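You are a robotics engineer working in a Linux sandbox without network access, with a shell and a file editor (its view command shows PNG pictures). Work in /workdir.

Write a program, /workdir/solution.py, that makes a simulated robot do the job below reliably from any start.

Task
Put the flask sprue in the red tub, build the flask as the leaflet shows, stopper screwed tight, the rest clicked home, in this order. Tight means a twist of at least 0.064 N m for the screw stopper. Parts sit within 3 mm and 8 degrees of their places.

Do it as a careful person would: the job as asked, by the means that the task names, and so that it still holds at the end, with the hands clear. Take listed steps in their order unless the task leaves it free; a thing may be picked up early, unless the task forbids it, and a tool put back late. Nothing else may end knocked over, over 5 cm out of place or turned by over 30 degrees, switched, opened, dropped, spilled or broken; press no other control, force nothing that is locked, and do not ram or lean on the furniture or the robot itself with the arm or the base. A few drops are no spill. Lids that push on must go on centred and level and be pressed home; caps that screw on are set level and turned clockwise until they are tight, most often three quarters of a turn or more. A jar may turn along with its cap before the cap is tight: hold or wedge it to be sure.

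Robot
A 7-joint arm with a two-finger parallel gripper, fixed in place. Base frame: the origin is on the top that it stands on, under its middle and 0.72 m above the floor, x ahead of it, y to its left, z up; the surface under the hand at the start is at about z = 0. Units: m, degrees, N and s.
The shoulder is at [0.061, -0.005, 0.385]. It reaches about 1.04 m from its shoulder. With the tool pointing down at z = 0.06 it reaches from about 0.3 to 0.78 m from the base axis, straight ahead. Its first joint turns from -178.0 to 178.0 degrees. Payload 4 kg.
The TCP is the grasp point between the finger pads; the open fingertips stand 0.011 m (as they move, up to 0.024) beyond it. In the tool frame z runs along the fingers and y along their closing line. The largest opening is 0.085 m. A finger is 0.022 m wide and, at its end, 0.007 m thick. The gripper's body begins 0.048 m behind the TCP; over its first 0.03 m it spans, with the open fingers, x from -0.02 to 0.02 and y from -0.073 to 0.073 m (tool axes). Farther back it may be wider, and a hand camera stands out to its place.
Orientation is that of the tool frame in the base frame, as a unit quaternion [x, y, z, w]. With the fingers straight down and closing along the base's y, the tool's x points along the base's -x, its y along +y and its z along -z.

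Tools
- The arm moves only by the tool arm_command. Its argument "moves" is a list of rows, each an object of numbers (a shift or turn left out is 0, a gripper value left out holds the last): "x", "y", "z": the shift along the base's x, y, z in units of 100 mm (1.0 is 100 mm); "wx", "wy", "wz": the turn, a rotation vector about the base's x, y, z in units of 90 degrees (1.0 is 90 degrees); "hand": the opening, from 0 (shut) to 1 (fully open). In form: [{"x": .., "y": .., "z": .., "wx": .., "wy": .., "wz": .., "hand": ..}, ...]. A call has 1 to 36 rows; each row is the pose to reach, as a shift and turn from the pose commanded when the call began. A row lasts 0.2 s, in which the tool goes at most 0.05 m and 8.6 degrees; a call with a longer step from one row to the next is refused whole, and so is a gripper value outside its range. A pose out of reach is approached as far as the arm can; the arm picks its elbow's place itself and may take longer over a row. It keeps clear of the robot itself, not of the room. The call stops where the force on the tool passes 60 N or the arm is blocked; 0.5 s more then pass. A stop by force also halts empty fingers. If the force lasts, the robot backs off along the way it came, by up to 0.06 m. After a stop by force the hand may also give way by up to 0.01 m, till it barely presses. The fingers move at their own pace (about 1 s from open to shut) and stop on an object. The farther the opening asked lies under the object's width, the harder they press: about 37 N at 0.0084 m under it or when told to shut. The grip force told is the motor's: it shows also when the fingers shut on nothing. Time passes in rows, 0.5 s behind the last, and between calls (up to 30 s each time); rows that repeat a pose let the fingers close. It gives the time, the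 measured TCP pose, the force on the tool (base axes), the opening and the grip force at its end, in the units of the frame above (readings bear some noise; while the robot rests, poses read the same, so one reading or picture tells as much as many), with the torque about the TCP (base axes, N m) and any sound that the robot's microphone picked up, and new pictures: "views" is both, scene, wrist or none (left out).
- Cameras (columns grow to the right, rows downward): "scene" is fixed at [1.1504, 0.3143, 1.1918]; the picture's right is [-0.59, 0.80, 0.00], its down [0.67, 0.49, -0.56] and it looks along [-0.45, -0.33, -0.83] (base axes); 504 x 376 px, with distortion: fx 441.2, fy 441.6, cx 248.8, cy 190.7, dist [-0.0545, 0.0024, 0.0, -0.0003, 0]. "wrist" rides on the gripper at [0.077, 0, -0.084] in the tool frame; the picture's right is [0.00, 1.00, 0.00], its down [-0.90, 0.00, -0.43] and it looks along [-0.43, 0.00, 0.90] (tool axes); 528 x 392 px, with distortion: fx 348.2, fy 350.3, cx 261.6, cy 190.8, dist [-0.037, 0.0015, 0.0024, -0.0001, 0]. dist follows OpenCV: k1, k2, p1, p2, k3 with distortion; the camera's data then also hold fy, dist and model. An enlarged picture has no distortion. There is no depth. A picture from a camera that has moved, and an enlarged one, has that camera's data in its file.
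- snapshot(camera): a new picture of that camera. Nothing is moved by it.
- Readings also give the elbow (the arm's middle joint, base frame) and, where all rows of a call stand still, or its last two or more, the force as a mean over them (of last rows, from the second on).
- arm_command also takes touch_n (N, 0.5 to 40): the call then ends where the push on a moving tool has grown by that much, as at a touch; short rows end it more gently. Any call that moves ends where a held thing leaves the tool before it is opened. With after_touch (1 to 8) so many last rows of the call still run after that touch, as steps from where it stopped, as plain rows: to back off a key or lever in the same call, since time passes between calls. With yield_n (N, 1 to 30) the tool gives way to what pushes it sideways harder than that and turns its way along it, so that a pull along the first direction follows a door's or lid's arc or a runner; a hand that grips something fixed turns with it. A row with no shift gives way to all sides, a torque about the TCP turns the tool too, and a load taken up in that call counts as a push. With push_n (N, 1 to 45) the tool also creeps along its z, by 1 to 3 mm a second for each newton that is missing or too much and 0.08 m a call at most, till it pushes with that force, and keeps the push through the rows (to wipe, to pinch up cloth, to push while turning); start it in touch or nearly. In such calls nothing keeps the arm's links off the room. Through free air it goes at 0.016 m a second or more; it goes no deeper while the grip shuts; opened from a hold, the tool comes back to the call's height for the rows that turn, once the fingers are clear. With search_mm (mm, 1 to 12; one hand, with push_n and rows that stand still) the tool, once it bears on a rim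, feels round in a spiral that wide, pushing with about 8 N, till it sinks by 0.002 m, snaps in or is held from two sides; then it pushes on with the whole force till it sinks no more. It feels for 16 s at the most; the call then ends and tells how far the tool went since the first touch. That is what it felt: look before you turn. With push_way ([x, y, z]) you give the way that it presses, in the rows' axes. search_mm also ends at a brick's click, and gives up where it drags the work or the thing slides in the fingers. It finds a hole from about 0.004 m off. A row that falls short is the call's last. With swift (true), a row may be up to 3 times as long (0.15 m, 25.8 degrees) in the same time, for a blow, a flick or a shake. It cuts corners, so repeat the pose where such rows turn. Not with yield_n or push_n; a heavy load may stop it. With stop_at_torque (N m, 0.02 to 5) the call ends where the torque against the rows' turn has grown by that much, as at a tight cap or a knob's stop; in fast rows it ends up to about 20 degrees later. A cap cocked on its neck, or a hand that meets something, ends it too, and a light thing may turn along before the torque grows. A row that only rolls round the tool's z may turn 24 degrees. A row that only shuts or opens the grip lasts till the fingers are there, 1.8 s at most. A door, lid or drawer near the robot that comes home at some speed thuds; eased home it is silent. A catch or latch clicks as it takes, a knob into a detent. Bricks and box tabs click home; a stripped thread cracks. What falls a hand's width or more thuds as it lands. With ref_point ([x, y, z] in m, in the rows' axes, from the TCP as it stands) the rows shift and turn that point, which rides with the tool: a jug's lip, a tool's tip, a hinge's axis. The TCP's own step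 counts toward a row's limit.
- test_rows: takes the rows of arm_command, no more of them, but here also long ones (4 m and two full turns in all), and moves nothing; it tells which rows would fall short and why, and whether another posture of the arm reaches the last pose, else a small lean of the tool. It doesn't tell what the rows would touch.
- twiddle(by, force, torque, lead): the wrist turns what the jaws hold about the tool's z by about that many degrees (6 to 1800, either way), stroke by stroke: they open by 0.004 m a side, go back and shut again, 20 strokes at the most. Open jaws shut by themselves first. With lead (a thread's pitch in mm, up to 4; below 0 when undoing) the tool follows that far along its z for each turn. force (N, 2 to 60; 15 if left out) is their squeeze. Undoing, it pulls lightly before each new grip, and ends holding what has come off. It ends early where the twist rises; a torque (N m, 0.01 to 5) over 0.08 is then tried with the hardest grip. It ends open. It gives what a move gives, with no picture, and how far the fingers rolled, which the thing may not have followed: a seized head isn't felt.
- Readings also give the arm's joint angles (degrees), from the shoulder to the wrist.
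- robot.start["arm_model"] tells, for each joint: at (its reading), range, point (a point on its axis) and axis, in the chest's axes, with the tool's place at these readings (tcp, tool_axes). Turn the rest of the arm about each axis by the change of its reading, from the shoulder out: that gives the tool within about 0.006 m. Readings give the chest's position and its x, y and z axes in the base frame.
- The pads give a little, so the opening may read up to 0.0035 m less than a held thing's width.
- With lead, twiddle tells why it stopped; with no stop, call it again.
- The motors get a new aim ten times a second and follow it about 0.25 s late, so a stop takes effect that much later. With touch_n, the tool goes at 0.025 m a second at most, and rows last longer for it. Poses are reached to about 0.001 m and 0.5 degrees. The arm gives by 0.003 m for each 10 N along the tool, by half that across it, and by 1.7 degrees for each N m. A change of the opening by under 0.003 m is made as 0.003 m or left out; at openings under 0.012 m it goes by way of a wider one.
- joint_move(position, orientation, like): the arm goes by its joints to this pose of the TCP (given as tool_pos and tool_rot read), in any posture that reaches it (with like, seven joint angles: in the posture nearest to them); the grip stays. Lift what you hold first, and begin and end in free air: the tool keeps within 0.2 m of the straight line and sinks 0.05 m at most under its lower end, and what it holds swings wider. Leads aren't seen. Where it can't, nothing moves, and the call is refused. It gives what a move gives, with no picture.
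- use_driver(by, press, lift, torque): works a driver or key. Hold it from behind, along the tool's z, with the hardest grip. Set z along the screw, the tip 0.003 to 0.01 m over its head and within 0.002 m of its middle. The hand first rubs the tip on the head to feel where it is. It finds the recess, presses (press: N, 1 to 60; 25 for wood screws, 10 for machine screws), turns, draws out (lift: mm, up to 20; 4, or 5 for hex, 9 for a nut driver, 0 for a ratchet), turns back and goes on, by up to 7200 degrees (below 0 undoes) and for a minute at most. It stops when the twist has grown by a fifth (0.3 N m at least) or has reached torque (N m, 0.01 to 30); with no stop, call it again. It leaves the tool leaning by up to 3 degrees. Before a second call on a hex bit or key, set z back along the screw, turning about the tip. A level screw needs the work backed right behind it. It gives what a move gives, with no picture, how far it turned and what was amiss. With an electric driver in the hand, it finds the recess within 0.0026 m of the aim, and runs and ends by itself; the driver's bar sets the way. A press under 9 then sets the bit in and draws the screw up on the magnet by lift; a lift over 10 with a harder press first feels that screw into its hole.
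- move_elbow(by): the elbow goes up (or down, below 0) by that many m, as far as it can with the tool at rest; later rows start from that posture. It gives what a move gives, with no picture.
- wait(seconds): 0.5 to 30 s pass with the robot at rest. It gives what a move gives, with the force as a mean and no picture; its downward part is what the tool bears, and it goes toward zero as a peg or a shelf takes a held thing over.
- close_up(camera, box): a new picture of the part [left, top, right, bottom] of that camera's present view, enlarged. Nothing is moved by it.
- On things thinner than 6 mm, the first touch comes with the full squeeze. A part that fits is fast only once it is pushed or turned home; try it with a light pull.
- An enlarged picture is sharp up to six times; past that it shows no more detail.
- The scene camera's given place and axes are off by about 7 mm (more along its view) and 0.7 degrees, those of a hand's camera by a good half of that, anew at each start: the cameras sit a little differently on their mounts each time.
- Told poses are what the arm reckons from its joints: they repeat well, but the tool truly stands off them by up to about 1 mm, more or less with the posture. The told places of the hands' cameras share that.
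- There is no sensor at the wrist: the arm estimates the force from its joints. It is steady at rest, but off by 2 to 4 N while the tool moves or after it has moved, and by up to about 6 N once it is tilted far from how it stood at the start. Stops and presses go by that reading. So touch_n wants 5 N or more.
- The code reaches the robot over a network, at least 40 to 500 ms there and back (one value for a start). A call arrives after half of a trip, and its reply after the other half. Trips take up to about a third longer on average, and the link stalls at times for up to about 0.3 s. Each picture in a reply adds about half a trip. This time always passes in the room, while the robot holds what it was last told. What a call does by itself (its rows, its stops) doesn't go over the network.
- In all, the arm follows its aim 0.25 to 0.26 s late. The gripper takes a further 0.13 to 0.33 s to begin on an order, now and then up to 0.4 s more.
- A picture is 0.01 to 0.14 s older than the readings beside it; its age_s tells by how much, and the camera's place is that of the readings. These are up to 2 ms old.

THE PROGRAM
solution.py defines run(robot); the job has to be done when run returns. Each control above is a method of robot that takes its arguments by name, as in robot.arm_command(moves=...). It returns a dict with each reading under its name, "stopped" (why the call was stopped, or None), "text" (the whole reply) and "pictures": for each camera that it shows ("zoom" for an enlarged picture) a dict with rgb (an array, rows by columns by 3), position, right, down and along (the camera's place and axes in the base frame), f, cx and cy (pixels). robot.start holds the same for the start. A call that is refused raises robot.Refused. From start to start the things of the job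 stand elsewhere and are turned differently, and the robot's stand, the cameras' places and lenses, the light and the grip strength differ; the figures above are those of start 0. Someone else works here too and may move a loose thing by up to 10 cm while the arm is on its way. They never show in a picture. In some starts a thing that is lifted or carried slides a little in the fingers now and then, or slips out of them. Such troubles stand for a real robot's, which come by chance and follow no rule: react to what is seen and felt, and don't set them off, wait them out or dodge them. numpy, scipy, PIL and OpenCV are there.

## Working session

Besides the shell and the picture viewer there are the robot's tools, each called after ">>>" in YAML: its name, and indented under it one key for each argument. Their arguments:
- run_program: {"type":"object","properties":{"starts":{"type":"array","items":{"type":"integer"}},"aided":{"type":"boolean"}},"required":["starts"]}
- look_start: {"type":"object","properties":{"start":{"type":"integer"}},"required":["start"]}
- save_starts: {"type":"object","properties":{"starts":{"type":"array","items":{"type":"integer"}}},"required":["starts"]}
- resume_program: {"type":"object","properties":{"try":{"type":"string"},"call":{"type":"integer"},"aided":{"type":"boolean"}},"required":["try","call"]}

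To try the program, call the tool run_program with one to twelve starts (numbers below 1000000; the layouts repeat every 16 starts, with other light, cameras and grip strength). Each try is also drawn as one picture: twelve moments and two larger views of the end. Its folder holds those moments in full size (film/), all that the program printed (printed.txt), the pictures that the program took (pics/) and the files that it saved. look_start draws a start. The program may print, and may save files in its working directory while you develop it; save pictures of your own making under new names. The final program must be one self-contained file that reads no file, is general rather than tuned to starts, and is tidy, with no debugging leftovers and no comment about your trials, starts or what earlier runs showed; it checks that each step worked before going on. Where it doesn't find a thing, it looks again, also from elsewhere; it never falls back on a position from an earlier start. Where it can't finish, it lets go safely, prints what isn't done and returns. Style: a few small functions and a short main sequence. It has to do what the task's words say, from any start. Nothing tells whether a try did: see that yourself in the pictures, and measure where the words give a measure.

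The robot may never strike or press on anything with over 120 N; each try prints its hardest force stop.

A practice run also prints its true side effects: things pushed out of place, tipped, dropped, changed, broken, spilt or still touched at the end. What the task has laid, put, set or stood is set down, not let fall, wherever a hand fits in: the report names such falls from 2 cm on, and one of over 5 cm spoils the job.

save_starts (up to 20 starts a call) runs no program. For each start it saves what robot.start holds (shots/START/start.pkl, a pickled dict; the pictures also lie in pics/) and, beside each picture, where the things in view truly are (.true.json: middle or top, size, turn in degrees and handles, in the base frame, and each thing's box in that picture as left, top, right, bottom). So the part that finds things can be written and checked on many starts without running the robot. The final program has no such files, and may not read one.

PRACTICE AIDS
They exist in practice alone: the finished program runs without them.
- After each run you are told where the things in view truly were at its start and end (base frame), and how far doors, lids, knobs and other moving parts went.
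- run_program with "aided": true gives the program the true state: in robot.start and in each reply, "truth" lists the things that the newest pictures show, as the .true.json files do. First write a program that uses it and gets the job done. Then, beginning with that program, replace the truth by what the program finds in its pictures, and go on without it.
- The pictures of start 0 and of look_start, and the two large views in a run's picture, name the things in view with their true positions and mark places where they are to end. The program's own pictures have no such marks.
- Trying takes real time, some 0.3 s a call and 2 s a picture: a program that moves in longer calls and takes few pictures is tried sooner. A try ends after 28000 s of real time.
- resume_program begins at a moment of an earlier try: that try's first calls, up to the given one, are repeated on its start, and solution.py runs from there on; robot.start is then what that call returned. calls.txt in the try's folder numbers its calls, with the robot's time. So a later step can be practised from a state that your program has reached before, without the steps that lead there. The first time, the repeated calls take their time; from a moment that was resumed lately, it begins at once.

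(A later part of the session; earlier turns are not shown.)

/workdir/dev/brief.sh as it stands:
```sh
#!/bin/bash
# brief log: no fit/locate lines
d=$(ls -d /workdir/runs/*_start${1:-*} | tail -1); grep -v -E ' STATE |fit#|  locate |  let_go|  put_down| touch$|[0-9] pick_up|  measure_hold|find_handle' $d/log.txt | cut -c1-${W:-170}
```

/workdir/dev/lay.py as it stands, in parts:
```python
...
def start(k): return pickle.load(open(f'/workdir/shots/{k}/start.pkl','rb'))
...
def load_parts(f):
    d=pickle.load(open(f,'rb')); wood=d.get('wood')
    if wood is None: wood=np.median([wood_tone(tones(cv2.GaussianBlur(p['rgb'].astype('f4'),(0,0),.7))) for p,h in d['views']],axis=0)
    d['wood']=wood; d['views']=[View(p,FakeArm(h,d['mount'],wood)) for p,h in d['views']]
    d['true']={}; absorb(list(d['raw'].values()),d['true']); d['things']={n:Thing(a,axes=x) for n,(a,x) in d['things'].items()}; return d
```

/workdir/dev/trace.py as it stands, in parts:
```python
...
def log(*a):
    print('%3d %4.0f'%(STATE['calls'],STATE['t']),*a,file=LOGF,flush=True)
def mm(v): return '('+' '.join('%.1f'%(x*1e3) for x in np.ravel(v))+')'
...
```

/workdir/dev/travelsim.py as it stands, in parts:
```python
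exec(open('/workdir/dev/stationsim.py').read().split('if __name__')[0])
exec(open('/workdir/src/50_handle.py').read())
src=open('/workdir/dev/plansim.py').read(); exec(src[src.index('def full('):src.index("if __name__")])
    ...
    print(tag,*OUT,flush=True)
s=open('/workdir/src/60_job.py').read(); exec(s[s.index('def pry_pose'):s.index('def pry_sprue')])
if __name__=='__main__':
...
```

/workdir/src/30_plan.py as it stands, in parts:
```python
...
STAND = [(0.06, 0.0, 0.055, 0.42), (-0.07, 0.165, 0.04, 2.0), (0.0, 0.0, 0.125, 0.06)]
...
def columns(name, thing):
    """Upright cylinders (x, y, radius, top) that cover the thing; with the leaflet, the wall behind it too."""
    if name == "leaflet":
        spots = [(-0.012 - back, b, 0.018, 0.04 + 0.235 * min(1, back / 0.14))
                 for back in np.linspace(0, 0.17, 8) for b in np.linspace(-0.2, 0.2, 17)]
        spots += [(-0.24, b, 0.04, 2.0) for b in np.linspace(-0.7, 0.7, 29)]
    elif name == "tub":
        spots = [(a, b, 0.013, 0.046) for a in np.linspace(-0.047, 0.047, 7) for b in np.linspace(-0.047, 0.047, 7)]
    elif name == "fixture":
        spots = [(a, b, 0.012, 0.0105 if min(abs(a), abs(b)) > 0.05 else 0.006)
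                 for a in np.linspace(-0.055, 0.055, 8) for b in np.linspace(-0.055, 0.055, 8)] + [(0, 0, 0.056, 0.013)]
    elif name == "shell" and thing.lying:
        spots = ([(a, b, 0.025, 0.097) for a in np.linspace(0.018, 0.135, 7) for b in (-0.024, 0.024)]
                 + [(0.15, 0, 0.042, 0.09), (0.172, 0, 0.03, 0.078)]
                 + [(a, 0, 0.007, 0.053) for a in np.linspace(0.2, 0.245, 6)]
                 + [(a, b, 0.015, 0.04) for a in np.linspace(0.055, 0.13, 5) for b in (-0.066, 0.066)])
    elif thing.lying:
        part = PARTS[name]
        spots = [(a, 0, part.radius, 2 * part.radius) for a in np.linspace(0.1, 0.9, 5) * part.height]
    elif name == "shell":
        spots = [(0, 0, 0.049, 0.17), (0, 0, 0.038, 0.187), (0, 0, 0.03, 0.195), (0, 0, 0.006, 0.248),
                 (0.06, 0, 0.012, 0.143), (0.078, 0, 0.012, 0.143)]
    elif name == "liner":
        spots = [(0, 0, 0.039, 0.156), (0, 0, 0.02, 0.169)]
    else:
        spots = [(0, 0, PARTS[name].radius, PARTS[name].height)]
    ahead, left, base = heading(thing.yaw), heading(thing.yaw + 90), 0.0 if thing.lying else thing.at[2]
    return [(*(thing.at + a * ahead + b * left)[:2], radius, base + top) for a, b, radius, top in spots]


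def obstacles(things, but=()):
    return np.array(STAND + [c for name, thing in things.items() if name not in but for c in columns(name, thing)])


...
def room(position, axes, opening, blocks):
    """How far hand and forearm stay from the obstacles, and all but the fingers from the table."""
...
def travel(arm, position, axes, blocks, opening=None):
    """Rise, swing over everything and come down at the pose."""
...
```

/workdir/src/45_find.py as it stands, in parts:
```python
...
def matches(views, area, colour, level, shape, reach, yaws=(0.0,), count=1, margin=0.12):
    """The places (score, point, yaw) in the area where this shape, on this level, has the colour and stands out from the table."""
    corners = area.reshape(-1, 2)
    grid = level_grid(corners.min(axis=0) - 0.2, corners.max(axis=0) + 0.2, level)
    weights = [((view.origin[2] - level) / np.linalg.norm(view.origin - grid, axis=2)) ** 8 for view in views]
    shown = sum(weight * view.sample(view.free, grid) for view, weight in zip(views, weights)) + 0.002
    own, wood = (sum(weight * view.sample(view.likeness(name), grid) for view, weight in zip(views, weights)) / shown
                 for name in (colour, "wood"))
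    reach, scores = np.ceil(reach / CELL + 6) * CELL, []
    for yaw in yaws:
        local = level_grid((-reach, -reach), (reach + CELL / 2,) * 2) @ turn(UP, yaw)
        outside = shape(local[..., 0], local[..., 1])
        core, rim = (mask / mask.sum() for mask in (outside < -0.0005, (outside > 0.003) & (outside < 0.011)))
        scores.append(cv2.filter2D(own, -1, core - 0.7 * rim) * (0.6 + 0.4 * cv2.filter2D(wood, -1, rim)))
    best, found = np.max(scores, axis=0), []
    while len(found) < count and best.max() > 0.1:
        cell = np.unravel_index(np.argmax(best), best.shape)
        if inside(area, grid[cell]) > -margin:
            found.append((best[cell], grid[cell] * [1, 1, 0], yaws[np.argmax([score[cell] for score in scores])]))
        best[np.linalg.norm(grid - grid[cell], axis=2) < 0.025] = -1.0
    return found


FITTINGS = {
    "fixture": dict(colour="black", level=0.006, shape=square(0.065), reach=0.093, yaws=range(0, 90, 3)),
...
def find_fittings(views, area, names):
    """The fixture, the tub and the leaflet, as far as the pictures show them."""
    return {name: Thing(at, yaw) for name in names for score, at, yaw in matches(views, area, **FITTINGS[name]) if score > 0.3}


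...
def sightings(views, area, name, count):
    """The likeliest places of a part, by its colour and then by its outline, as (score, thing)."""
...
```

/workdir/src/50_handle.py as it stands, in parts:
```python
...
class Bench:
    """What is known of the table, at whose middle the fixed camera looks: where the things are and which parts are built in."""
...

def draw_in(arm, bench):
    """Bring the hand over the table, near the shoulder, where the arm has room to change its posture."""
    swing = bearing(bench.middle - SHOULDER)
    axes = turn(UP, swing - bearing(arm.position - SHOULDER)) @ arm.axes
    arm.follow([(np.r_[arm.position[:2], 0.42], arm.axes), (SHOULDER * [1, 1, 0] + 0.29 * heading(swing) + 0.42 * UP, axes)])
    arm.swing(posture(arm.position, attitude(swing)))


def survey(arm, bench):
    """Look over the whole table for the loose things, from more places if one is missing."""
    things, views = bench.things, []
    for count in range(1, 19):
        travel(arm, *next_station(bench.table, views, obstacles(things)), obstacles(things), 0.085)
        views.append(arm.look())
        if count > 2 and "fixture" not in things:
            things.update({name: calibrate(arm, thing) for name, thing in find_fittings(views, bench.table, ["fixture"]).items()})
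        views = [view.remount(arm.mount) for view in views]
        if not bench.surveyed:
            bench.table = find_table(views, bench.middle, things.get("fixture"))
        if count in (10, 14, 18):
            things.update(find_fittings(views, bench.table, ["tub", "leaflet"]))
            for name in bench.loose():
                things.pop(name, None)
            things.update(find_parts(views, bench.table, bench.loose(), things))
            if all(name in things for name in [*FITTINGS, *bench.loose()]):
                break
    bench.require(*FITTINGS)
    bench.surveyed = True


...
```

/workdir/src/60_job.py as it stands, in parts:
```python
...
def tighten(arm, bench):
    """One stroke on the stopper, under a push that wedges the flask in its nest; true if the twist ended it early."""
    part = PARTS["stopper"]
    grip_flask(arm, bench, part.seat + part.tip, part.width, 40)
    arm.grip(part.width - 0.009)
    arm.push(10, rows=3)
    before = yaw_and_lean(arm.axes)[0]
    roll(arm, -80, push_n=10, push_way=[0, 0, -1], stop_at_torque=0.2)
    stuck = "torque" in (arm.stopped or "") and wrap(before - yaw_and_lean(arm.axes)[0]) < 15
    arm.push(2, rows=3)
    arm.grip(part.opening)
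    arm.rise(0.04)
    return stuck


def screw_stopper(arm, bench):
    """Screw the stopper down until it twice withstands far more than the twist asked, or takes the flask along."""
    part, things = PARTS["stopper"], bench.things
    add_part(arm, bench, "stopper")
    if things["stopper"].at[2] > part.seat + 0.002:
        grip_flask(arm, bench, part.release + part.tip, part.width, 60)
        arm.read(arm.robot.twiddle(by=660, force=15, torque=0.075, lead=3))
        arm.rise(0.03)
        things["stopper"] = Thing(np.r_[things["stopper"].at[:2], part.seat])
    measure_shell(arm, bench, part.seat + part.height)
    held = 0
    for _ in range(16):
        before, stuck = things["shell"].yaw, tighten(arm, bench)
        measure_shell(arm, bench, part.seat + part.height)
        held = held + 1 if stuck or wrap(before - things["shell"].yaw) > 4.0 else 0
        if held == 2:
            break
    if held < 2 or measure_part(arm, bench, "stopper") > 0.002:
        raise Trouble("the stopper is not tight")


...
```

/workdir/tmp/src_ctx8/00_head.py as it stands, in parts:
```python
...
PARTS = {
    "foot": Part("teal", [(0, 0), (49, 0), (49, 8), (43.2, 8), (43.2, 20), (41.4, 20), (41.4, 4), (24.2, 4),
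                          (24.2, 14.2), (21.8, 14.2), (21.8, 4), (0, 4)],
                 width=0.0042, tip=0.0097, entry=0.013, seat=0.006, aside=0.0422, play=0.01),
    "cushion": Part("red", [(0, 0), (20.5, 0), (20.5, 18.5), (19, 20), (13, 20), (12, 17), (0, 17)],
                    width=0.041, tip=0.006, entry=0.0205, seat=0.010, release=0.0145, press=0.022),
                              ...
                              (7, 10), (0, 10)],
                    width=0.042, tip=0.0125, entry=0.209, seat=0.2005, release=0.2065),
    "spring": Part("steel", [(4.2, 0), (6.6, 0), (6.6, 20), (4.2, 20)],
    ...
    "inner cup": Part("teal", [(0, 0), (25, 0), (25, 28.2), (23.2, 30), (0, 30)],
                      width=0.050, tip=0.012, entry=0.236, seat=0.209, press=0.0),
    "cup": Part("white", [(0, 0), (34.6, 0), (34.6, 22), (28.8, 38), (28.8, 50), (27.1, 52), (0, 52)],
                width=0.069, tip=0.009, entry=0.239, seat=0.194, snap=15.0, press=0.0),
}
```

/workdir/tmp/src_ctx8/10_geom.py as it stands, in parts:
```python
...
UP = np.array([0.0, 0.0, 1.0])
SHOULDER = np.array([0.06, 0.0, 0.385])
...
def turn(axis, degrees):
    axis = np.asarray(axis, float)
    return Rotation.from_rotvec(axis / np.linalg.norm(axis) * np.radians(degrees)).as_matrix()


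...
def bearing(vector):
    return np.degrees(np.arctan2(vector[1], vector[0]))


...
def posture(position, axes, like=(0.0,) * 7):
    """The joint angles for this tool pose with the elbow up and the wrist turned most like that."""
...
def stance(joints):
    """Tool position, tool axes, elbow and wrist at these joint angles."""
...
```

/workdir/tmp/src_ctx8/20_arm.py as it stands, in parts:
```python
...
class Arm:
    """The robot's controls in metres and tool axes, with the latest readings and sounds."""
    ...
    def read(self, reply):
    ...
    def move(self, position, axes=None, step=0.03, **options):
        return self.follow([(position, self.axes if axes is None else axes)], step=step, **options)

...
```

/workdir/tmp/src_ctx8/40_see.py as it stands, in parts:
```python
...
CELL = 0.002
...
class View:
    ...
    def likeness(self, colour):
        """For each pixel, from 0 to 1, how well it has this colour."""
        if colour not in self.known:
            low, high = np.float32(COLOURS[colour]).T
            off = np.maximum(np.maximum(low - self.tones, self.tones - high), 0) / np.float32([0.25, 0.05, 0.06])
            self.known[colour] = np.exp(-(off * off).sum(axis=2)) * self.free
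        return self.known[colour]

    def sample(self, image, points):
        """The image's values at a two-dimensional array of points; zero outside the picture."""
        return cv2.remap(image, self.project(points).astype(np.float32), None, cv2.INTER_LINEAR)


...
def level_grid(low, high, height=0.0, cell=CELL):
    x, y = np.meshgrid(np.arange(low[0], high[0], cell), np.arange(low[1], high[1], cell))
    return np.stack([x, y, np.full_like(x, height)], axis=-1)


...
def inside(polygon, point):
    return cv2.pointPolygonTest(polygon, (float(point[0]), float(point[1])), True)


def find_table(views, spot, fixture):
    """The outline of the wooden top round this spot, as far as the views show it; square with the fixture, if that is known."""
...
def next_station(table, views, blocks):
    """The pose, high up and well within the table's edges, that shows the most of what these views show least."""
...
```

```bash
cd /workdir && for k in 41 50 54; do echo == $k; grep -v STATE runs/053_start$k/log.txt | tail -3 | cut -c1-200; ls -la --time-style=full-iso runs/053_start$k/ | tail -n +2| cut -c24-; ls runs/053_start$k/pics | tail -2; done; ls -la --time-style=full-iso runs/053_start1017 | cut -c24-; free -m; cat /sys/fs/cgroup/memory.max /sys/fs/cgroup/memory.peak /sys/fs/cgroup/memory.events 2>/dev/null; df -h /workdir | tail -1; nproc
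```

```text
== 41
  2    8 survey
 35   53    calibrated (327.4 -522.0 0.0)y45 -> (325.7 -522.8 0.0)y45 45.2 (-0.1 -0.3 -0.3 -2.7 1.3 -0.4)
ent  4096 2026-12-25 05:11:16.654607471 +0000 .
ent  4096 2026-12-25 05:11:16.010607444 +0000 ..
ent  4096 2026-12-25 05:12:31.662610635 +0000 .link
ent   122 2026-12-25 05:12:01.534609364 +0000 log.txt
ent  4096 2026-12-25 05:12:31.658963977 +0000 pics
ent     0 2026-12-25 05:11:16.318377779 +0000 printed.txt
ent 76339 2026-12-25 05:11:15.993594297 +0000 solution.py
079_zoom.json
079_zoom.png
== 50
 81  145       arm  (268.3 235.5 208.0) F [1.4, -0.1, 1.1] w50.7 touch
 82  146    ~SLIDE shell arm_command by(tool) (-5.9 2.6 -2.4) by(base) (-3.3 2.7 -5.4) tilt 83 0 z98 w65.5 sq0
 83  148    let_go -> None | (269.5 229.3 5.7)y-15  TRUE(268.1 219.5 0.5) y-15.0 t0
ent    4096 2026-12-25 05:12:29.379053646 +0000 .
ent    4096 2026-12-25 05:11:16.010607444 +0000 ..
ent    4096 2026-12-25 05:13:57.630614261 +0000 .link
ent  624072 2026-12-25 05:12:24.908821649 +0000 fit001.pkl
ent  624072 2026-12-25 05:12:29.383343690 +0000 fit002.pkl
ent    2729 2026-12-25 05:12:54.138611583 +0000 log.txt
ent 6233707 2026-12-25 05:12:05.790738355 +0000 parts1.pkl
ent    4096 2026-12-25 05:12:28.563379383 +0000 pics
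ent       0 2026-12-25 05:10:12.997376159 +0000 printed.txt
ent   76339 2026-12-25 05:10:12.671650006 +0000 solution.py
090_zoom.json
090_zoom.png
== 54
  4   10 survey
 39   56    calibrated (605.5 -141.5 0.0)y3 -> (599.0 -139.6 0.0)y-0 -0.1 (-3.6 1.1 8.0 -8.0 2.2 4.0)
ent  4096 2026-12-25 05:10:40.414605943 +0000 .
ent  4096 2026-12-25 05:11:16.010607444 +0000 ..
ent  4096 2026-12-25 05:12:00.387684950 +0000 .link
ent   118 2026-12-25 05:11:24.142607787 +0000 log.txt
ent  4096 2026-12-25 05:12:00.387015970 +0000 pics
ent     0 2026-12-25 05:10:40.034619057 +0000 printed.txt
ent 76339 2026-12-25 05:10:39.692481373 +0000 solution.py
087_zoom.json
087_zoom.png

ent    4096 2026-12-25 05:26:36.922646287 +0000 .
ent    4096 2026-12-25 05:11:16.010607444 +0000 ..
ent    1509 1970-01-01 00:00:00.000000000 +0000 calls.txt
ent    4096 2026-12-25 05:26:36.634646275 +0000 film
ent 1444718 1970-01-01 00:00:00.000000000 +0000 film.png
ent     119 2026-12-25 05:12:11.926609803 +0000 log.txt
ent    4096 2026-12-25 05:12:43.635035283 +0000 pics
ent       0 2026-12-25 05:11:16.356842607 +0000 printed.txt
ent   76339 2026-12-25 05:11:16.019187635 +0000 solution.py
               total        used        free      shared  buff/cache   available
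Mem:            3984         369        3027          13         819        3614
Swap:              0           0           0
/dev/vda        252G  5.2G   76G   7% /
2
```

```bash
cd /workdir && dmesg 2>/dev/null | grep -i -E "oom|killed" | tail -6 | cut -c1-220; cat dev/findeval.py | head -40
```

```text
exec(open('/workdir/dev/lay.py').read())
from multiprocessing import Pool
cv2.setNumThreads(1)
def one(f):
    d=load_parts(f)
    if len(d['views'])<9: return None
    vs=d['views']; fx=d['things']['fixture']; T=find_table(vs,fx.at,fx); out={}; tr=d['true']
    fit_=find_fittings(vs,T,['tub','leaflet']); things={**d['things'],**fit_}
    S={n:sightings(vs,T,n,3) for n in d['names']}
    for n in d['names']:
        if n not in tr: continue
        good=[s for s,t in S[n] if np.linalg.norm((t.point(PARTS[n].height/2)-tr[n].point(PARTS[n].height/2))[:2])<0.012]
        bad=[(s,t) for s,t in S[n] if np.linalg.norm((t.point(PARTS[n].height/2)-tr[n].point(PARTS[n].height/2))[:2])>=0.012 and not any(covers(o,x,t.point(.01)) for o,x in {**tr,**things}.items() if o not in(n,'sprue'))]
        out[n]=(max(good,default=0),max([s for s,t in bad],default=0))
    return f,out,{n:np.linalg.norm((fit_[n].at-tr[n].at)[:2]) if n in fit_ and n in tr else None for n in('tub',)},list(fit_)
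if __name__=='__main__':
    fs=[f for g in sys.argv[1:] for f in sorted(glob.glob(f'/workdir/runs/{g}/parts1.pkl'))]
    R=[r for r in Pool(2).map(one,fs) if r]
    print(len(R),[ (f.split('/')[3],e,l) for f,o,e,l in R if len(l)<2 or (e['tub'] or 0)>.01])
    for n in PARTS:
        a=np.array([o[n] for f,o,*_ in R if n in o]); nm=[f.split('/')[3][-6:] for f,o,*_ in R if n in o]; m=a[:,0]-a[:,1]
        print('%-10s true min %.2f (%s) med %.2f | false max %.2f (%s) | margin min %.2f (%s)'%(n,a[:,0].min(),nm[a[:,0].argmin()],np.median(a[:,0]),a[:,1].max(),nm[a[:,1].argmax()],m.min(),nm[m.argmin()]),np.round(np.sort(m)[:4],2))
```

```bash
cd /workdir && cat dev/lay.py | head -60; cat > tmp/mem.py <<'E'
exec(open('/workdir/dev/lay.py').read())
import resource,tracemalloc,time
def rss(): return resource.getrusage(resource.RUSAGE_SELF).ru_maxrss/1024
print('base',rss())
d=load_parts('/workdir/runs/053_start44/parts1.pkl'); vs=d['views']; fx=d['things']['fixture']; print('views',len(vs),rss())
t=time.time(); T=find_table(vs,fx.at,fx); print('table',rss(),time.time()-t)
f=find_fittings(vs,T,['tub','leaflet']); print('fit',rss(),time.time()-t)
for n in PARTS: sightings(vs,T,n,3); print(n,rss(),time.time()-t)
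E
python tmp/mem.py
```

```text
import pickle,json,glob,sys
exec(open('/workdir/src/00_head.py').read()); exec(open('/workdir/src/10_geom.py').read()); exec(open('/workdir/src/30_plan.py').read()); exec(open('/workdir/dev/aided.py').read())
FIX={0:(.600,-.140),1:(.594,-.131),2:(.489,.257),3:(.49,.275),4:(.603,-.147),5:(.331,-.107),6:(.594,-.142),7:(.6,-.148),8:(.603,-.133),9:(.351,-.505),10:(.597,-.153),11:(.337,-.532),12:(.394,.465),13:(.600,-.140),14:(.601,.252),15:(.58,-.144)}
def layout(k):
    things={}
    for f in sorted(glob.glob(f'/workdir/shots/{k}/pics/*.true.json')):
        j=json.load(open(f)); absorb(j if isinstance(j,list) else j['things'],things)
    things['fixture']=Thing(np.r_[FIX[k],0.0],0); return things
def start(k): return pickle.load(open(f'/workdir/shots/{k}/start.pkl','rb'))
class FakeArm:
    def __init__(s,hand,mount=np.zeros(6),wood=None): s.position,s.axes,s.opening=hand; s.mount=mount; s.wood=wood
def surveys():
    for f in sorted(glob.glob('/workdir/runs/*/survey.pkl')):
        d=pickle.load(open(f,'rb')); k=int(f.split('start')[1].split('/')[0]); th={}; absorb(list(d['raw'].values()),th); th['fixture']=Thing(np.r_[FIX[k%16],0.0],0)
        yield k,[View(p,FakeArm(h)) for p,h in d['views']],d['table'],th
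exec(open('/workdir/src/40_see.py').read())
def overlay(view,section,thing,scale=2,mask=True):
    im=cv2.resize(view.rgb[:,:,::-1].astype('u1'),None,fx=scale,fy=scale,interpolation=cv2.INTER_CUBIC)
    P=outline(section,(view.origin-thing.at)@thing.axes)[0]@thing.axes.T+thing.at
    for u,v in view.project(P): cv2.circle(im,(int(((u+.5)*scale-.5)*8),int(((v+.5)*scale-.5)*8)),8,(255,0,255),-1,cv2.LINE_AA,3)
    if mask:
        cs,_=cv2.findContours(cv2.resize((view.free<.5).astype('u1'),None,fx=scale,fy=scale),cv2.RETR_LIST,cv2.CHAIN_APPROX_SIMPLE); cv2.drawContours(im,cs,-1,(0,255,0),1)
    return im
def sheet(ims,cols,name='/workdir/tmp/a.png',w=None):
    w=w or 1900//cols; ims=[cv2.resize(i,(w,int(w*ims[0].shape[0]/ims[0].shape[1])),interpolation=cv2.INTER_AREA) for i in ims]; ims+=[ims[0]*0]*(-len(ims)%cols)
    cv2.imwrite(name,np.vstack([np.hstack(ims[i:i+cols]) for i in range(0,len(ims),cols)]))
exec(open('/workdir/src/45_find.py').read())
def plan_view(th,table=None,title='',extra=(),S=420):
    im=np.full((int(1.9*S),int(1.5*S),3),255,np.uint8); px=lambda p:(int((p[0]+.3)*S),int((.95-p[1])*S))
    if table is not None: cv2.fillPoly(im,[np.array([px(p) for p in table.reshape(-1,2)])],(179,222,245))
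    for c in STAND: cv2.circle(im,px(c),int(c[2]*S),(150,150,150),-1)
    for n,t in th.items():
        if n=='sprue': continue
        for c in columns(n,t): cv2.circle(im,px(c),max(1,int(c[2]*S)),{'leaflet':(220,220,220),'tub':(0,0,255),'fixture':(0,0,0),'shell':(200,200,0)}.get(n,(255,80,80)),-1)
    for n,t in th.items(): cv2.putText(im,n,px(t.at),0,.4,(0,110,0),1,cv2.LINE_AA)
    for r in (.32,.66): cv2.circle(im,px((.06,0)),int(r*S),(100,100,100),1)
    for p in extra: cv2.circle(im,px(p),3,(255,0,255),-1)
    cv2.putText(im,title,(10,30),0,1,(0,0,0),2); return im
def load_fit(run,n):
    d=pickle.load(open(glob.glob(f'/workdir/runs/{run:03d}_start*' if isinstance(run,int) else f'/workdir/runs/{run}')[0]+'/fit%03d.pkl'%n,'rb'))
    d['views']=[View(p,FakeArm(h,m)) for p,h,m in d['views']]
    for k in('before','after'): d[k]=Thing(d[k][0],axes=d[k][1])
    return d
def raw2(v): return cv2.resize(v.rgb[:,:,::-1].astype('u1'),None,fx=2,fy=2,interpolation=cv2.INTER_CUBIC)
def load_parts(f):
    d=pickle.load(open(f,'rb')); wood=d.get('wood')
    if wood is None: wood=np.median([wood_tone(tones(cv2.GaussianBlur(p['rgb'].astype('f4'),(0,0),.7))) for p,h in d['views']],axis=0)
    d['wood']=wood; d['views']=[View(p,FakeArm(h,d['mount'],wood)) for p,h in d['views']]
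    d['true']={}; absorb(list(d['raw'].values()),d['true']); d['things']={n:Thing(a,axes=x) for n,(a,x) in d['things'].items()}; return d
base 91.1953125
views 10 165.94921875
table 180.05078125 0.08548092842102051
fit 1642.1796875 7.657253980636597
foot 1642.1796875 9.017941236495972
cushion 1642.1796875 10.164754867553711
liner 1642.1796875 11.527310848236084
collar 1642.1796875 12.769287109375
strainer 1642.1796875 14.108917951583862
shell 1642.1796875 19.88117814064026
gasket 1642.1796875 21.218780279159546
stopper 1642.1796875 22.48569893836975
spring 1642.1796875 23.56583833694458
button 1642.1796875 24.852243661880493
inner cup 1642.1796875 26.104769468307495
cup 1642.1796875 27.352516889572144
```

```bash
cd /workdir && python - <<'E'
p='src/45_find.py'; s=open(p).read()
a=s.index('    weights = [((view.origin[2]'); b=s.index('FITTINGS = {')
s=s[:a]+'''    sums = np.float32([0.0, 0.0, 0.002])
    for view in views:
        weight = np.float32((view.origin[2] - level) / np.linalg.norm(view.origin - grid, axis=2, keepdims=True)) ** 8
        sums = sums + weight * view.sample(np.dstack([view.likeness(colour), view.likeness("wood"), view.free]), grid)
    own, wood = sums[..., 0] / sums[..., 2], sums[..., 1] / sums[..., 2]
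    reach, best, turned, found = np.ceil(reach / CELL + 6) * CELL, np.zeros_like(own), np.zeros_like(own), []
    for yaw in yaws:
        local = level_grid((-reach, -reach), (reach + CELL / 2,) * 2) @ turn(UP, yaw)
        outside = shape(local[..., 0], local[..., 1])
        core, rim = (mask / mask.sum() for mask in (outside < -0.0005, (outside > 0.003) & (outside < 0.011)))
        score = cv2.filter2D(own, -1, core - 0.7 * rim) * (0.6 + 0.4 * cv2.filter2D(wood, -1, rim))
        best, turned = np.maximum(best, score), np.where(score > best, yaw, turned)
    while len(found) < count and best.max() > 0.1:
        cell = np.unravel_index(np.argmax(best), best.shape)
        if inside(area, grid[cell]) > -margin:
            found.append((float(best[cell]), grid[cell] * [1, 1, 0], float(turned[cell])))
        best[np.linalg.norm(grid - grid[cell], axis=2) < 0.025] = -1.0
    return found


'''+s[b:]
open(p,'w').write(s)
E
python tmp/mem.py | tr '\n' ';'; W=200 dev/brief.sh 1013 | sed -n '1,400p' | grep -n -E "cup|TROUBLE|strainer" | head -50
```

```text
base 91.1953125;views 10 165.8984375;table 180.01953125 0.08539080619812012;fit 286.72265625 6.647351980209351;foot 294.86328125 7.8458170890808105;cushion 294.86328125 8.78361701965332;liner 308.8046875 9.87311315536499;collar 308.8046875 10.81113886833191;strainer 319.50390625 11.85420560836792;shell 336.171875 16.871614694595337;gasket 336.171875 17.85281205177307;stopper 336.171875 18.83014941215515;spring 336.171875 19.642576217651367;button 347.12109375 20.667551517486572;inner cup 347.12109375 21.63712430000305;cup 347.12109375 22.621293783187866;3: 69  108    found 10 views; strainer MISSING shell(513.2 4.4 48.0)y-110t90.0
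4: 87  183    found 14 views; strainer(65.5 -324.0 0.0)y0 shell(513.2 4.4 48.0)y-110t90.0
20:183  410 !! TROUBLE in locate : the cushion is not where it was w55.2 sq0
23:235  488    found 10 views; strainer(76.7 -316.0 0.0)y0 shell(551.0 -127.9 0.0)y0
42:360  748 !! TROUBLE in put_down : the arm was stopped on its way: the held thing left the tool; the commanded pose is now the measured one w4.1 sq0
45:409  821    found 10 views; strainer(76.4 -315.4 0.0)y0 shell(550.8 -127.9 0.0)y0
51:445  905 add_part strainer
52:450  916 !! TROUBLE in locate : the strainer is not where it was w52.3 sq0
55:500  990    found 10 views; strainer(76.8 -318.0 0.0)y0 shell(550.9 -127.7 0.0)y0
56:500  990 add_part strainer
57:506 1016 !! TROUBLE in locate : the strainer is not where it was w52.3 sq0
60:558 1096    found 10 views; strainer(65.5 -323.5 0.0)y0 shell(550.9 -127.8 0.0)y0
61:558 1096 add_part strainer
62:578 1146    set_on strainer (348.1 -108.8 166.0)y75 -> None |  (348.6 -108.7 166.9)y75 w37.2 sq19 TRUE(350.0 -109.0 167.5) y55.0 t0
63:579 1148    ~SLIDE strainer arm_command by(tool) (-1.1 1.4 5.8) by(base) (-1.4 -1.1 -5.8) tilt 0 0 z180 w52.3 sq0
64:587 1162    press strainer -> None |   TRUE(349.0 -110.0 161.5) y58.0 t0
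65:595 1183    measure_part strainer -> 0.001025 | (348.2 -109.2 162.5)y75  TRUE(349.0 -110.0 161.5) y58.0 t0
106:876 1848 add_part inner cup
107:894 1882    set_on inner cup (349.7 -109.1 209.0)y15 -> None |  (349.8 -108.6 209.1)y15 w49.9 sq19 TRUE(351.0 -109.0 209.0) y-11.0 t0
108:903 1899    press inner cup -> None |   TRUE(351.0 -109.0 209.0) y-11.0 t0
109:911 1920    measure_part inner cup -> 5e-05 | (350.2 -108.4 209.0)y15  TRUE(351.0 -109.0 209.0) y-11.0 t0
110:911 1920 add_part cup
111:924 1944    ~SLIDE cup arm_command by(tool) (-0.4 -0.9 3.9) by(base) (0.1 1.0 -3.9) tilt 0 1 z309 w69.1 sq20
112:925 1948    ~SLIDE cup joint_move by(tool) (35.9 433.6 756.3) by(base) (-183.1 -390.0 -758.8) tilt 1 72 z-449 w64.1 sq0
114:925 1948 !! TROUBLE in set_on : the arm was stopped on its way: the held thing left the tool; the commanded pose is now the measured one w64.1 sq0
118:975 2019    found 10 views; cup(351.8 74.3 0.0)y0
119:975 2019 add_part cup
120:975 2019 stage cup
121:975 2019 !! TROUBLE in stage : the hand cannot get at the cup w85.2 sq0
124:1026 2098    found 10 views; cup(352.2 73.9 0.0)y0
125:1026 2098 add_part cup
126:1026 2098 stage cup
127:1026 2098 !! TROUBLE in stage : the hand cannot get at the cup w85.2 sq0
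130:1075 2178    found 10 views; cup(352.2 74.0 0.0)y0
131:1075 2178 add_part cup
132:1075 2178 stage cup
133:1075 2178 !! TROUBLE in stage : the hand cannot get at the cup w85.2 sq0
136:1123 2254    found 10 views; cup(351.8 74.1 0.0)y0
137:1123 2254 add_part cup
138:1123 2254 stage cup
139:1123 2254 !! TROUBLE in stage : the hand cannot get at the cup w85.2 sq0
```

```bash
cd /workdir && for k in 53 56; do echo == $k; grep -v STATE runs/053_start$k/log.txt | awk '/add_part cup/{f=1} f' | cut -c1-190 | head -34; done
```

```text
== 53
751 1795 add_part cup
751 1795 pick_up cup 330 0
756 1807       fit#77 cup moved (0.5 -2.2 0.0) sharp 0.39
756 1807    locate cup (628.8 -296.1 0.0)y0 -> (629.3 -298.3 0.0)y0 |   TRUE(629.0 -298.0 0.0) y113.0 t0
760 1815       fit#78 cup moved (0.1 -0.1 0.0) sharp 0.33
760 1815    locate cup (629.3 -298.3 0.0)y0 -> (629.4 -298.4 0.0)y0 |   TRUE(629.0 -298.0 0.0) y113.0 t0
768 1832       fit#79 cup moved (0.7 -0.2 0.0) sharp 0.39
768 1832       fit#80 cup moved (0.6 -0.2 -0.0) sharp 0.38
768 1832    measure_hold -> None |  (350.9 -110.3 247.0)y15 w69.1 sq18 TRUE(351.0 -110.0 247.0) y128.0 t0
771 1840       arm  (351.8 -110.5 221.4) F [0.1, -1.6, 2.9] w69.1 touch
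771 1840    set_on cup (351.5 -110.1 194.0)y15 -> None |  (351.2 -110.5 194.1)y15 w69.1 sq18 TRUE(351.0 -110.0 194.0) y128.0 t0
772 1843    ~SLIDE cup arm_command by(tool) (-0.4 0.0 -3.1) by(base) (-0.4 0.1 3.1) tilt 0 0 z220 w69.1 sq19
772 1843       arm {'push_n': 15.0} (352.5 -110.7 218.4) F [0.2, -2.0, 12.7] w69.1
773 1846    ~SLIDE cup arm_command by(tool) (-1.0 0.0 -11.7) by(base) (-1.0 0.3 11.7) tilt 0 0 z220 w69.1 sq18
773 1846       arm {'push_n': 21.0} (353.5 -111.0 206.7) F [0.7, -1.1, 14.3] w69.1
774 1848       arm {'push_n': 27.0} (353.6 -110.8 204.8) F [-0.3, -0.9, 26.6] w69.1 heard: snap
777 1855    let_go -> None | (351.7 -110.4 177.7)y15  TRUE(350.0 -110.0 193.0) y127.0 t0
785 1878       fit#81 cup moved (-0.5 0.8 6.7) sharp 0.11
785 1878 !! TROUBLE in measure_part : the cup is not on the flask w83.5 sq0
785 1878 recover
787 1882 survey
831 1961    found 10 views; cup MISSING
847 1993    found 14 views; cup MISSING
864 2029    found 18 views; cup MISSING
864 2029 add_part cup
870 2052       arm {'push_n': 15.0} (352.0 -110.4 268.9) F [-0.2, -0.5, 14.1] w0.0
871 2054       arm {'push_n': 21.0} (352.3 -110.5 268.9) F [-1.4, 0.0, 21.3] w0.0
872 2057       arm {'push_n': 27.0} (352.6 -110.7 268.7) F [-2.3, 0.4, 26.2] w0.0
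874 2061    press cup -> None |   TRUE(351.0 -110.0 193.0) y127.0 t0
882 2084       fit#82 cup moved (-0.5 -0.0 -1.9) sharp 0.37
882 2084    measure_part cup -> -0.001625 | (351.0 -110.2 192.4)y-0  TRUE(351.0 -110.0 193.0) y127.0 t0
887 2097       arm {'push_n': 15.0} (351.7 -110.8 268.9) F [-1.4, 0.3, 15.8] w0.0
888 2099       arm {'push_n': 21.0} (351.7 -110.9 268.9) F [-3.0, 0.1, 21.6] w0.0
889 2102       arm {'push_n': 27.0} (351.7 -111.2 268.8) F [-4.5, 0.8, 28.8] w0.0
== 56
681 1436 add_part cup
681 1436 stage cup
681 1436 pick_up cup 0 -30
686 1447       fit#76 cup moved (-1.9 -0.1 0.0) sharp 0.47
686 1447    locate cup (214.8 19.6 0.0)y0 -> (212.9 19.5 0.0)y0 |   TRUE(213.0 18.0 0.0) y-19.0 t0
690 1453       fit#77 cup moved (-0.1 -0.1 0.0) sharp 0.38
690 1453    locate cup (212.9 19.5 0.0)y0 -> (212.7 19.3 0.0)y0 |   TRUE(213.0 18.0 0.0) y-19.0 t0
697 1468       arm  (362.8 -41.0 29.2) F [2.6, 0.3, 0.7] w69.3 touch
699 1471    let_go -> None | (360.2 -40.2 -0.7)y-15  TRUE(361.0 -41.0 0.0) y-34.0 t0
703 1481    look_for cup -> None | (361.3 -40.3 0.0)y0  TRUE(361.0 -41.0 0.0) y-34.0 t0
703 1481    put_down (360.0 -40.0 0.0)y-15 -> None | (361.3 -40.3 0.0)y0  TRUE(361.0 -41.0 0.0) y-34.0 t0
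703 1481 pick_up cup 345 0
707 1491       fit#78 cup moved (-0.8 0.1 0.0) sharp 0.42
707 1491    locate cup (361.3 -40.3 0.0)y0 -> (360.5 -40.2 0.0)y0 |   TRUE(361.0 -41.0 0.0) y-34.0 t0
711 1497       fit#79 cup moved (-0.3 0.2 0.0) sharp 0.40
711 1497    locate cup (360.5 -40.2 0.0)y0 -> (360.1 -40.0 0.0)y0 |   TRUE(361.0 -41.0 0.0) y-34.0 t0
719 1511       fit#80 cup moved (-0.3 0.1 0.3) sharp 0.38
719 1511       fit#81 cup moved (-0.3 0.1 0.3) sharp 0.38
719 1511    measure_hold -> None |  (601.5 -138.7 247.8)y-0 w69.3 sq19 TRUE(601.0 -139.0 248.0) y-35.0 t0
722 1518       arm  (601.4 -138.6 224.3) F [0.5, 0.0, 1.6] w69.3 touch
723 1535       arm {'push_n': 8, 'search_mm': 4} (603.6 -139.8 219.3) F [-1.2, 1.3, 7.2] w69.3 the tool went since the first touch: [0.002, -0.0009, -0.0049]
725 1538    set_on cup (601.3 -138.0 194.0)y0 -> None |  (603.8 -139.4 192.8)y-0 w69.3 sq18 TRUE(604.0 -140.0 195.0) y-35.0 t1
726 1541    ~SLIDE cup arm_command by(tool) (-2.3 -0.2 -7.1) by(base) (-2.2 0.7 7.1) tilt 0 1 z220 w69.3 sq20
726 1541       arm {'push_n': 15.0} (604.1 -140.1 212.6) F [-1.0, -0.1, 11.6] w69.3
727 1543    ~SLIDE cup arm_command by(tool) (-2.3 -0.1 -8.1) by(base) (-2.3 0.7 8.1) tilt 1 0 z220 w69.3 sq20
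727 1543       arm {'push_n': 21.0} (605.4 -140.8 204.5) F [-2.2, -1.1, 21.6] w69.3
728 1546       arm {'push_n': 27.0} (605.5 -141.0 204.3) F [-3.0, 0.1, 26.2] w69.3
731 1551    let_go -> None | (604.4 -140.1 178.1)y-0  TRUE(601.0 -140.0 194.0) y-36.0 t0
736 1561       arm {'push_n': 15.0} (605.9 -140.4 268.5) F [-0.5, 0.8, 15.5] w0.0 heard: snap
738 1564    press cup -> None |   TRUE(601.0 -140.0 193.0) y-36.0 t0
746 1585       fit#82 cup moved (-3.3 1.1 -0.4) sharp 0.39
746 1585    measure_part cup -> -0.0004167 | (601.1 -139.0 193.6)y-0  TRUE(601.0 -140.0 193.0) y-36.0 t0
747 1588 END
```

```bash
cd /workdir && for d in runs/04[2-9]_* runs/053_*; do [ -f $d/log.txt ] || continue; n=$(grep -c pick_up $d/log.txt); echo "$(basename $d) picks=$n $(grep -E 'SLIDE' $d/log.txt | awk '{sq=$NF; gsub("sq","",sq); if (sq+0>3 || $5=="joint_move" ) print}' | grep -v -E 'shell.*z(9|10|11)[0-9]* |button.*z22|cup.*z2[12]' | sed -E 's/ *[0-9]+ +([0-9]+) +~SLIDE (.*) (arm_command|joint_move) by\(tool\) \([^)]*\) by\(base\) \([^ ]* [^ ]* ([^)]*)\) tilt [0-9]+ ([0-9]+) (z[-0-9]+) w[0-9.]+ (sq[0-9]+)/\2@\1:\4,\6,\7/' | tr '\n' ' ') | $(grep -E 'TROUBLE.*(left the|not held)' $d/log.txt | awk '{print $2,$6}' | tr '\n' ' ')"; done | grep -v "picks=0" | cut -c1-260
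```

```text
042_start0 picks=23  | 590 pick_up 717 pick_up 
042_start13 picks=11  | 
042_start8 picks=2  | 
043_start1 picks=19 shell@1069:-1.0,z324,sq36 gasket@1146:-0.5,z221,sq26  | 889 pick_up 
043_start10 picks=18  | 
043_start2 picks=16  | 
043_start5 picks=22 shell@1028:-3.9,z321,sq33 shell@1127:0.4,z315,sq32 cup@2226:-2.0,z311,sq18  | 1482 set_on 
043_start9 picks=1 shell@142:-1.5,z310,sq36 shell@151:-1.3,z197,sq35  | 
046_start33 picks=1 sprue@631:-0.3,z611,sq37  | 
046_start35 picks=16 sprue@174:-7.4,z228,sq19  | 244 pick_up 
046_start36 picks=1 sprue@297:-3.2,z622,sq38 sprue@375:-2.1,z420,sq38 sprue@496:-0.5,z419,sq38 sprue@510:-438.2,z4,sq30  | 510 survey 577 remove_sprue 
046_start39 picks=17  | 
046_start40 picks=1 shell@124:-6.3,z224,sq31 sprue@386:-4.7,z232,sq20 sprue@420:-1.8,z442,sq19 sprue@488:-5.7,z415,sq18 sprue@516:-5.5,z407,sq17  | 
046_start43 picks=16  | 
046_start46 picks=16  | 
046_start47 picks=17 shell@152:-13.6,z247,sq37  | 
049_start1013 picks=3 shell@245:-2.7,z170,sq25 shell@250:-120.5,z89,sq0  | 140 put_down 250 put_down 
049_start1017 picks=3 shell@167:41.6,z305,sq37 shell@170:8.5,z246,sq35 shell@173:-8.7,z266,sq35 shell@218:4.0,z218,sq37 shell@221:51.2,z196,sq36 shell@223:-98.0,z56,sq0  | 223 put_down 
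049_start33 picks=1  | 
049_start41 picks=5 shell@141:38.3,z302,sq36 shell@144:10.3,z246,sq35 shell@146:-180.3,z68,sq0  | 146 put_down 267 put_down 
049_start44 picks=1  | 
053_start1013 picks=20 shell@240:-5.7,z179,sq26 collar@748:-75.3,z5,sq0 cup@1944:-3.9,z309,sq20 cup@1948:-758.8,z-449,sq0  | 748 put_down 1948 set_on 
053_start44 picks=17 cup@1462:-2.9,z310,sq18 cup@1467:-5.1,z305,sq18  | 
053_start48 picks=17 stopper@1026:0.2,z229,sq17 spring@1340:2.1,z228,sq17  | 
053_start50 picks=1  | 
053_start52 picks=18 shell@143:-2.3,z234,sq36  | 
053_start53 picks=18  | 
053_start56 picks=18 shell@136:-1.6,z239,sq39 shell@755:0.5,z306,sq32 spring@1272:-0.4,z244,sq21  | 
053_start58 picks=18  | 
```

```bash
cd /workdir && cut -c1-200 runs/050_start1011/log.txt | head -12; python - <<'E'
import pickle,glob,numpy as np
for f in sorted(glob.glob('/workdir/shots/*/start.pkl'),key=lambda f:int(f.split('/')[3])):
    d=pickle.load(open(f,'rb')); j=d['joint angles']
    if j[1]<5 or abs(j[2])>45: print(f.split('/')[3],j,np.round(d['tool_pos'],2),np.round(d['elbow'],2),d['tool_rot'])
E
```

```text
  0    0 j [-134.9, -46.8, -78.5, 85.3, -46.8, 101.7, -130.7]
  1    3 j [-72.0, -48.0, -56.6, 104.7, -39.4, 103.0, -114.7] None (251.0 218.0 419.8)
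  2    4       mov {'by': 0.3} (252.3 217.8 419.7) F [1.2, 0.0, -0.2] w85.0 out of reach, approached as far as the arm can: row 1
  2    4 j [-68.7, -43.5, -60.1, 104.6, -37.0, 98.6, -120.1] out of reach (252.3 217.8 419.7) [-0.055, 0.271, 0.6861]
  2    4 goal [ 49.  -2.   0. 106.   0.  76.   0.]
  2    4    REFUSED joint_move it found no way there; nothing moved
  3    7    REFUSED joint_move it found no way there; nothing moved
  5   23 j [30.7, -1.4, -17.1, 105.4, -0.4, 76.2, 1.3] None (251.9 217.9 419.3)
  5   23 END
0 [12.8, 33.1, 48.9, 86.1, -25.6, 72.4, -140.7] [ 0.53 -0.14  0.33] [0.29 0.04 0.74] [0.0, 1.0, 0.0, 0.0]
1 [-13.5, 34.9, -48.1, 81.9, 26.1, 74.7, 143.5] [0.53 0.12 0.34] [ 0.29 -0.06  0.73] [0.002, 1.0, 0.001, 0.001]
4 [-5.3, 34.3, -46.3, 81.2, 25.0, 74.9, 137.5] [0.51 0.18 0.35] [ 0.29 -0.03  0.74] [0.0, 1.0, 0.0, 0.0]
5 [-22.9, 43.3, -54.3, 90.1, 37.5, 66.4, 140.4] [0.54 0.07 0.26] [ 0.32 -0.12  0.7 ] [0.0, 1.0, 0.0, 0.0]
6 [-36.3, 25.5, -64.2, 92.1, 23.4, 77.2, 149.1] [0.46 0.05 0.39] [ 0.2  -0.11  0.77] [0.0, 1.0, 0.0, 0.0]
10 [16.8, 35.4, 45.3, 91.1, -27.1, 64.8, -145.2] [ 0.54 -0.09  0.28] [0.3  0.07 0.72] [0.001, 1.0, 0.0, 0.002]
1008 [19.6, 28.4, 53.6, 91.1, -23.6, 72.7, -142.0] [ 0.5  -0.12  0.35] [0.26 0.06 0.75] [-0.001, 1.0, 0.0, -0.001]
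1009 [-22.4, 38.8, -56.9, 83.6, 32.9, 75.3, 143.0] [0.54 0.08 0.33] [ 0.3  -0.11  0.72] [0.0, 1.0, 0.0, 0.001]
1011 [-134.9, -46.8, -78.5, 85.3, -46.8, 101.7, -130.7] [ 0.48 -0.    0.42] [0.27 0.23 0.67] [0.001, 1.0, 0.001, 0.0]
1013 [-13.4, 37.4, -50.5, 88.7, 30.3, 68.4, 137.4] [0.51 0.14 0.3 ] [ 0.3  -0.07  0.72] [-0.001, 1.0, 0.0, 0.0]
1014 [-11.9, 32.9, -52.1, 71.9, 25.4, 86.7, 143.2] [0.53 0.14 0.42] [ 0.28 -0.05  0.74] [0.0, 1.0, 0.0, 0.0]
1015 [-19.7, 32.6, -55.0, 94.4, 28.5, 68.1, 137.9] [0.48 0.12 0.32] [ 0.27 -0.08  0.74] [0.0, 1.0, 0.0, 0.001]
1017 [22.2, 27.2, 55.9, 93.7, -23.5, 71.8, -141.7] [ 0.48 -0.11  0.35] [0.25 0.07 0.76] [-0.001, 1.0, 0.0, 0.0]
1018 [-28.9, 40.1, -56.6, 85.8, 34.1, 72.6, 148.3] [0.54 0.03 0.31] [ 0.29 -0.14  0.71] [0.0, 1.0, 0.002, 0.001]
1024 [-13.1, 47.1, -50.9, 83.5, 38.0, 67.5, 136.5] [0.56 0.13 0.25] [ 0.36 -0.08  0.68] [0.001, 1.0, 0.0, 0.001]
1025 [-21.5, 44.0, -53.5, 91.0, 38.2, 64.8, 138.8] [0.54 0.08 0.25] [ 0.33 -0.11  0.69] [0.0, 1.0, 0.0, 0.0]
1028 [-16.3, 45.0, -55.7, 83.6, 38.1, 71.6, 136.4] [0.55 0.12 0.28] [ 0.34 -0.09  0.69] [0.0, 1.0, -0.001, 0.0]
1029 [-26.1, 32.9, -62.1, 91.7, 30.1, 73.8, 139.0] [0.48 0.1  0.35] [ 0.26 -0.11  0.74] [0.001, 1.0, 0.0, 0.001]
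1030 [25.1, 22.5, 46.6, 79.0, -16.2, 85.2, -159.4] [ 0.51 -0.04  0.43] [0.21 0.06 0.77] [0.0, 1.0, 0.0, 0.0]
1031 [-13.1, 27.4, -46.1, 101.9, 22.3, 60.4, 138.8] [0.44 0.14 0.3 ] [ 0.24 -0.05  0.76] [0.0, 1.0, 0.0, -0.001]
1034 [22.2, 37.7, 46.6, 93.0, -30.0, 62.5, -147.3] [ 0.54 -0.05  0.26] [0.3  0.09 0.72] [0.0, 1.0, 0.0, 0.001]
1037 [-41.9, 38.5, -91.6, 84.4, 38.7, 95.4, 134.1] [0.46 0.05 0.44] [ 0.24 -0.18  0.72] [0.001, 1.0, 0.0, 0.001]
1039 [23.5, 34.8, 52.2, 88.1, -28.5, 71.2, -147.0] [ 0.54 -0.07  0.31] [0.29 0.09 0.73] [0.0, 1.0, 0.0, 0.0]
```

```bash
cd /workdir && cat > tmp/t8.py <<'E'
exec(open('/workdir/dev/lay.py').read())
q0=np.array([-134.9, -46.8, -78.5, 85.3, -46.8, 101.7, -130.7]); p=stance(q0)[0]; print(p)
for swing in (bearing(p-SHOULDER),20,45):
  up=np.array([swing,0,0,105,0,75,q0[6]]); tw=(q0[0]-swing+q0[2])/2
  q1=up+tw*np.array([1,0,1,0,0,0,0]); print(q1)
  for q in np.linspace(q0,q1,6):
    P,A,E,W=stance(q); print(np.round(P,2),np.round(A[:,2],2),round(bearing(A[:,0])),np.round(E,2),np.round(W,2),'%.2f'%room(P,A,.085,np.array(STAND)))
E
python tmp/t8.py
```

```text
[ 0.47656837 -0.01599576  0.42671188]
[-107.79950646    0.         -105.60049354  105.            0.
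   75.         -130.7       ]
[ 0.48 -0.02  0.43] [-0.  0. -1.] 180 [0.28 0.22 0.67] [ 0.48 -0.02  0.74] 0.20
[ 0.44 -0.01  0.43] [-0.02  0.03 -1.  ] -175 [0.22 0.2  0.72] [ 0.45 -0.02  0.74] 0.18
[ 0.41 -0.01  0.43] [-0.05  0.04 -1.  ] -167 [0.17 0.16 0.76] [ 0.42 -0.02  0.74] 0.16
[ 0.38 -0.01  0.43] [-0.06  0.03 -1.  ] -157 [0.12 0.12 0.78] [ 0.4  -0.02  0.74] 0.15
[ 0.37 -0.01  0.42] [-0.05  0.01 -1.  ] -146 [0.09 0.06 0.8 ] [ 0.38 -0.02  0.73] 0.13
[ 0.36 -0.01  0.41] [-0. -0. -1.] -133 [0.06 0.   0.81] [ 0.36 -0.01  0.72] 0.12
[ -96.7    0.  -116.7  105.     0.    75.  -130.7]
[ 0.48 -0.02  0.43] [-0.  0. -1.] 180 [0.28 0.22 0.67] [ 0.48 -0.02  0.74] 0.20
[0.44 0.01 0.43] [-0.05  0.04 -1.  ] -171 [0.21 0.2  0.72] [0.46 0.   0.74] 0.18
[0.41 0.04 0.42] [-0.09  0.05 -1.  ] -158 [0.16 0.17 0.76] [0.44 0.03 0.73] 0.17
[0.38 0.06 0.42] [-0.1   0.03 -0.99] -144 [0.11 0.13 0.78] [0.41 0.05 0.73] 0.15
[0.36 0.08 0.42] [-0.08  0.   -1.  ] -128 [0.08 0.07 0.8 ] [0.38 0.08 0.72] 0.13
[0.35 0.1  0.41] [-0.  0. -1.] -111 [0.06 0.   0.81] [0.35 0.1  0.72] 0.12
[ -84.2    0.  -129.2  105.     0.    75.  -130.7]
[ 0.48 -0.02  0.43] [-0.  0. -1.] 180 [0.28 0.22 0.67] [ 0.48 -0.02  0.74] 0.20
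[0.44 0.04 0.42] [-0.07  0.05 -1.  ] -166 [0.21 0.21 0.72] [0.46 0.03 0.73] 0.19
[0.4  0.1  0.41] [-0.13  0.05 -0.99] -149 [0.14 0.18 0.76] [0.44 0.08 0.72] 0.17
[0.35 0.14 0.41] [-0.15  0.01 -0.99] -129 [0.09 0.13 0.78] [0.4  0.14 0.71] 0.15
[0.31 0.18 0.41] [-0.1  -0.03 -0.99] -108 [0.07 0.07 0.8 ] [0.34 0.19 0.72] 0.13
[0.27 0.21 0.41] [ 0.  0. -1.] -86 [0.06 0.   0.81] [0.27 0.21 0.72] 0.12
```

```bash
cd /workdir && python - <<'E'
p='src/50_handle.py'; s=open(p).read()
a=s.index('def draw_in('); b=s.index('def survey(')
s=s[:a]+'''def draw_in(arm, bench):
    """Bring the hand over the table and stand the upper arm upright, from where the arm can take any posture."""
    arm.move(np.r_[arm.position[:2], 0.42])
    swing = bearing(bench.middle - SHOULDER)
    twist = (arm.joints[0] + arm.joints[2] - swing) / 2
    arm.swing(np.array([swing + twist, 0.0, twist, 105.0, 0.0, 75.0, arm.joints[6]]))


'''+s[b:]
open(p,'w').write(s)
p='src/00_head.py'; s=open(p).read()
s=s.replace("width=0.050, tip=0.012, entry=0.236, seat=0.209","width=0.050, tip=0.004, entry=0.236, seat=0.209")
s=s.replace("width=0.069, tip=0.009, entry=0.239, seat=0.194, snap","width=0.069, tip=0.004, entry=0.239, seat=0.194, release=0.195, snap")
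s=s.replace("width=0.042, tip=0.0125,","width=0.042, tip=0.006,")
open(p,'w').write(s)
p='src/60_job.py'; s=open(p).read()
s=s.replace("part.seat + part.tip, part.width, 40","part.seat + 0.0125, part.width, 40").replace("part.release + part.tip, part.width, 60","part.release + 0.0125, part.width, 60")
open(p,'w').write(s)
p='src/30_plan.py'; s=open(p).read()
s=s.replace("spots = [(-0.012 - back, b, 0.018,","spots = [(-0.016 - back, b, 0.022,")
open(p,'w').write(s)
E
cat > tmp/probe.py <<'E'
def RESUME(robot):
    arm,bench=Arm(robot),Bench(robot)
    log('j',arm.joints); draw_in(arm,bench); log('j',arm.joints,arm.stopped,mm(arm.position))
    travel(arm,*next_station(bench.table,[],obstacles({})),obstacles({}),0.085); log('j',arm.joints,arm.stopped,mm(arm.position))
E
./build.sh dev/trace.py tmp/probe.py
```

```text
(no output)
```

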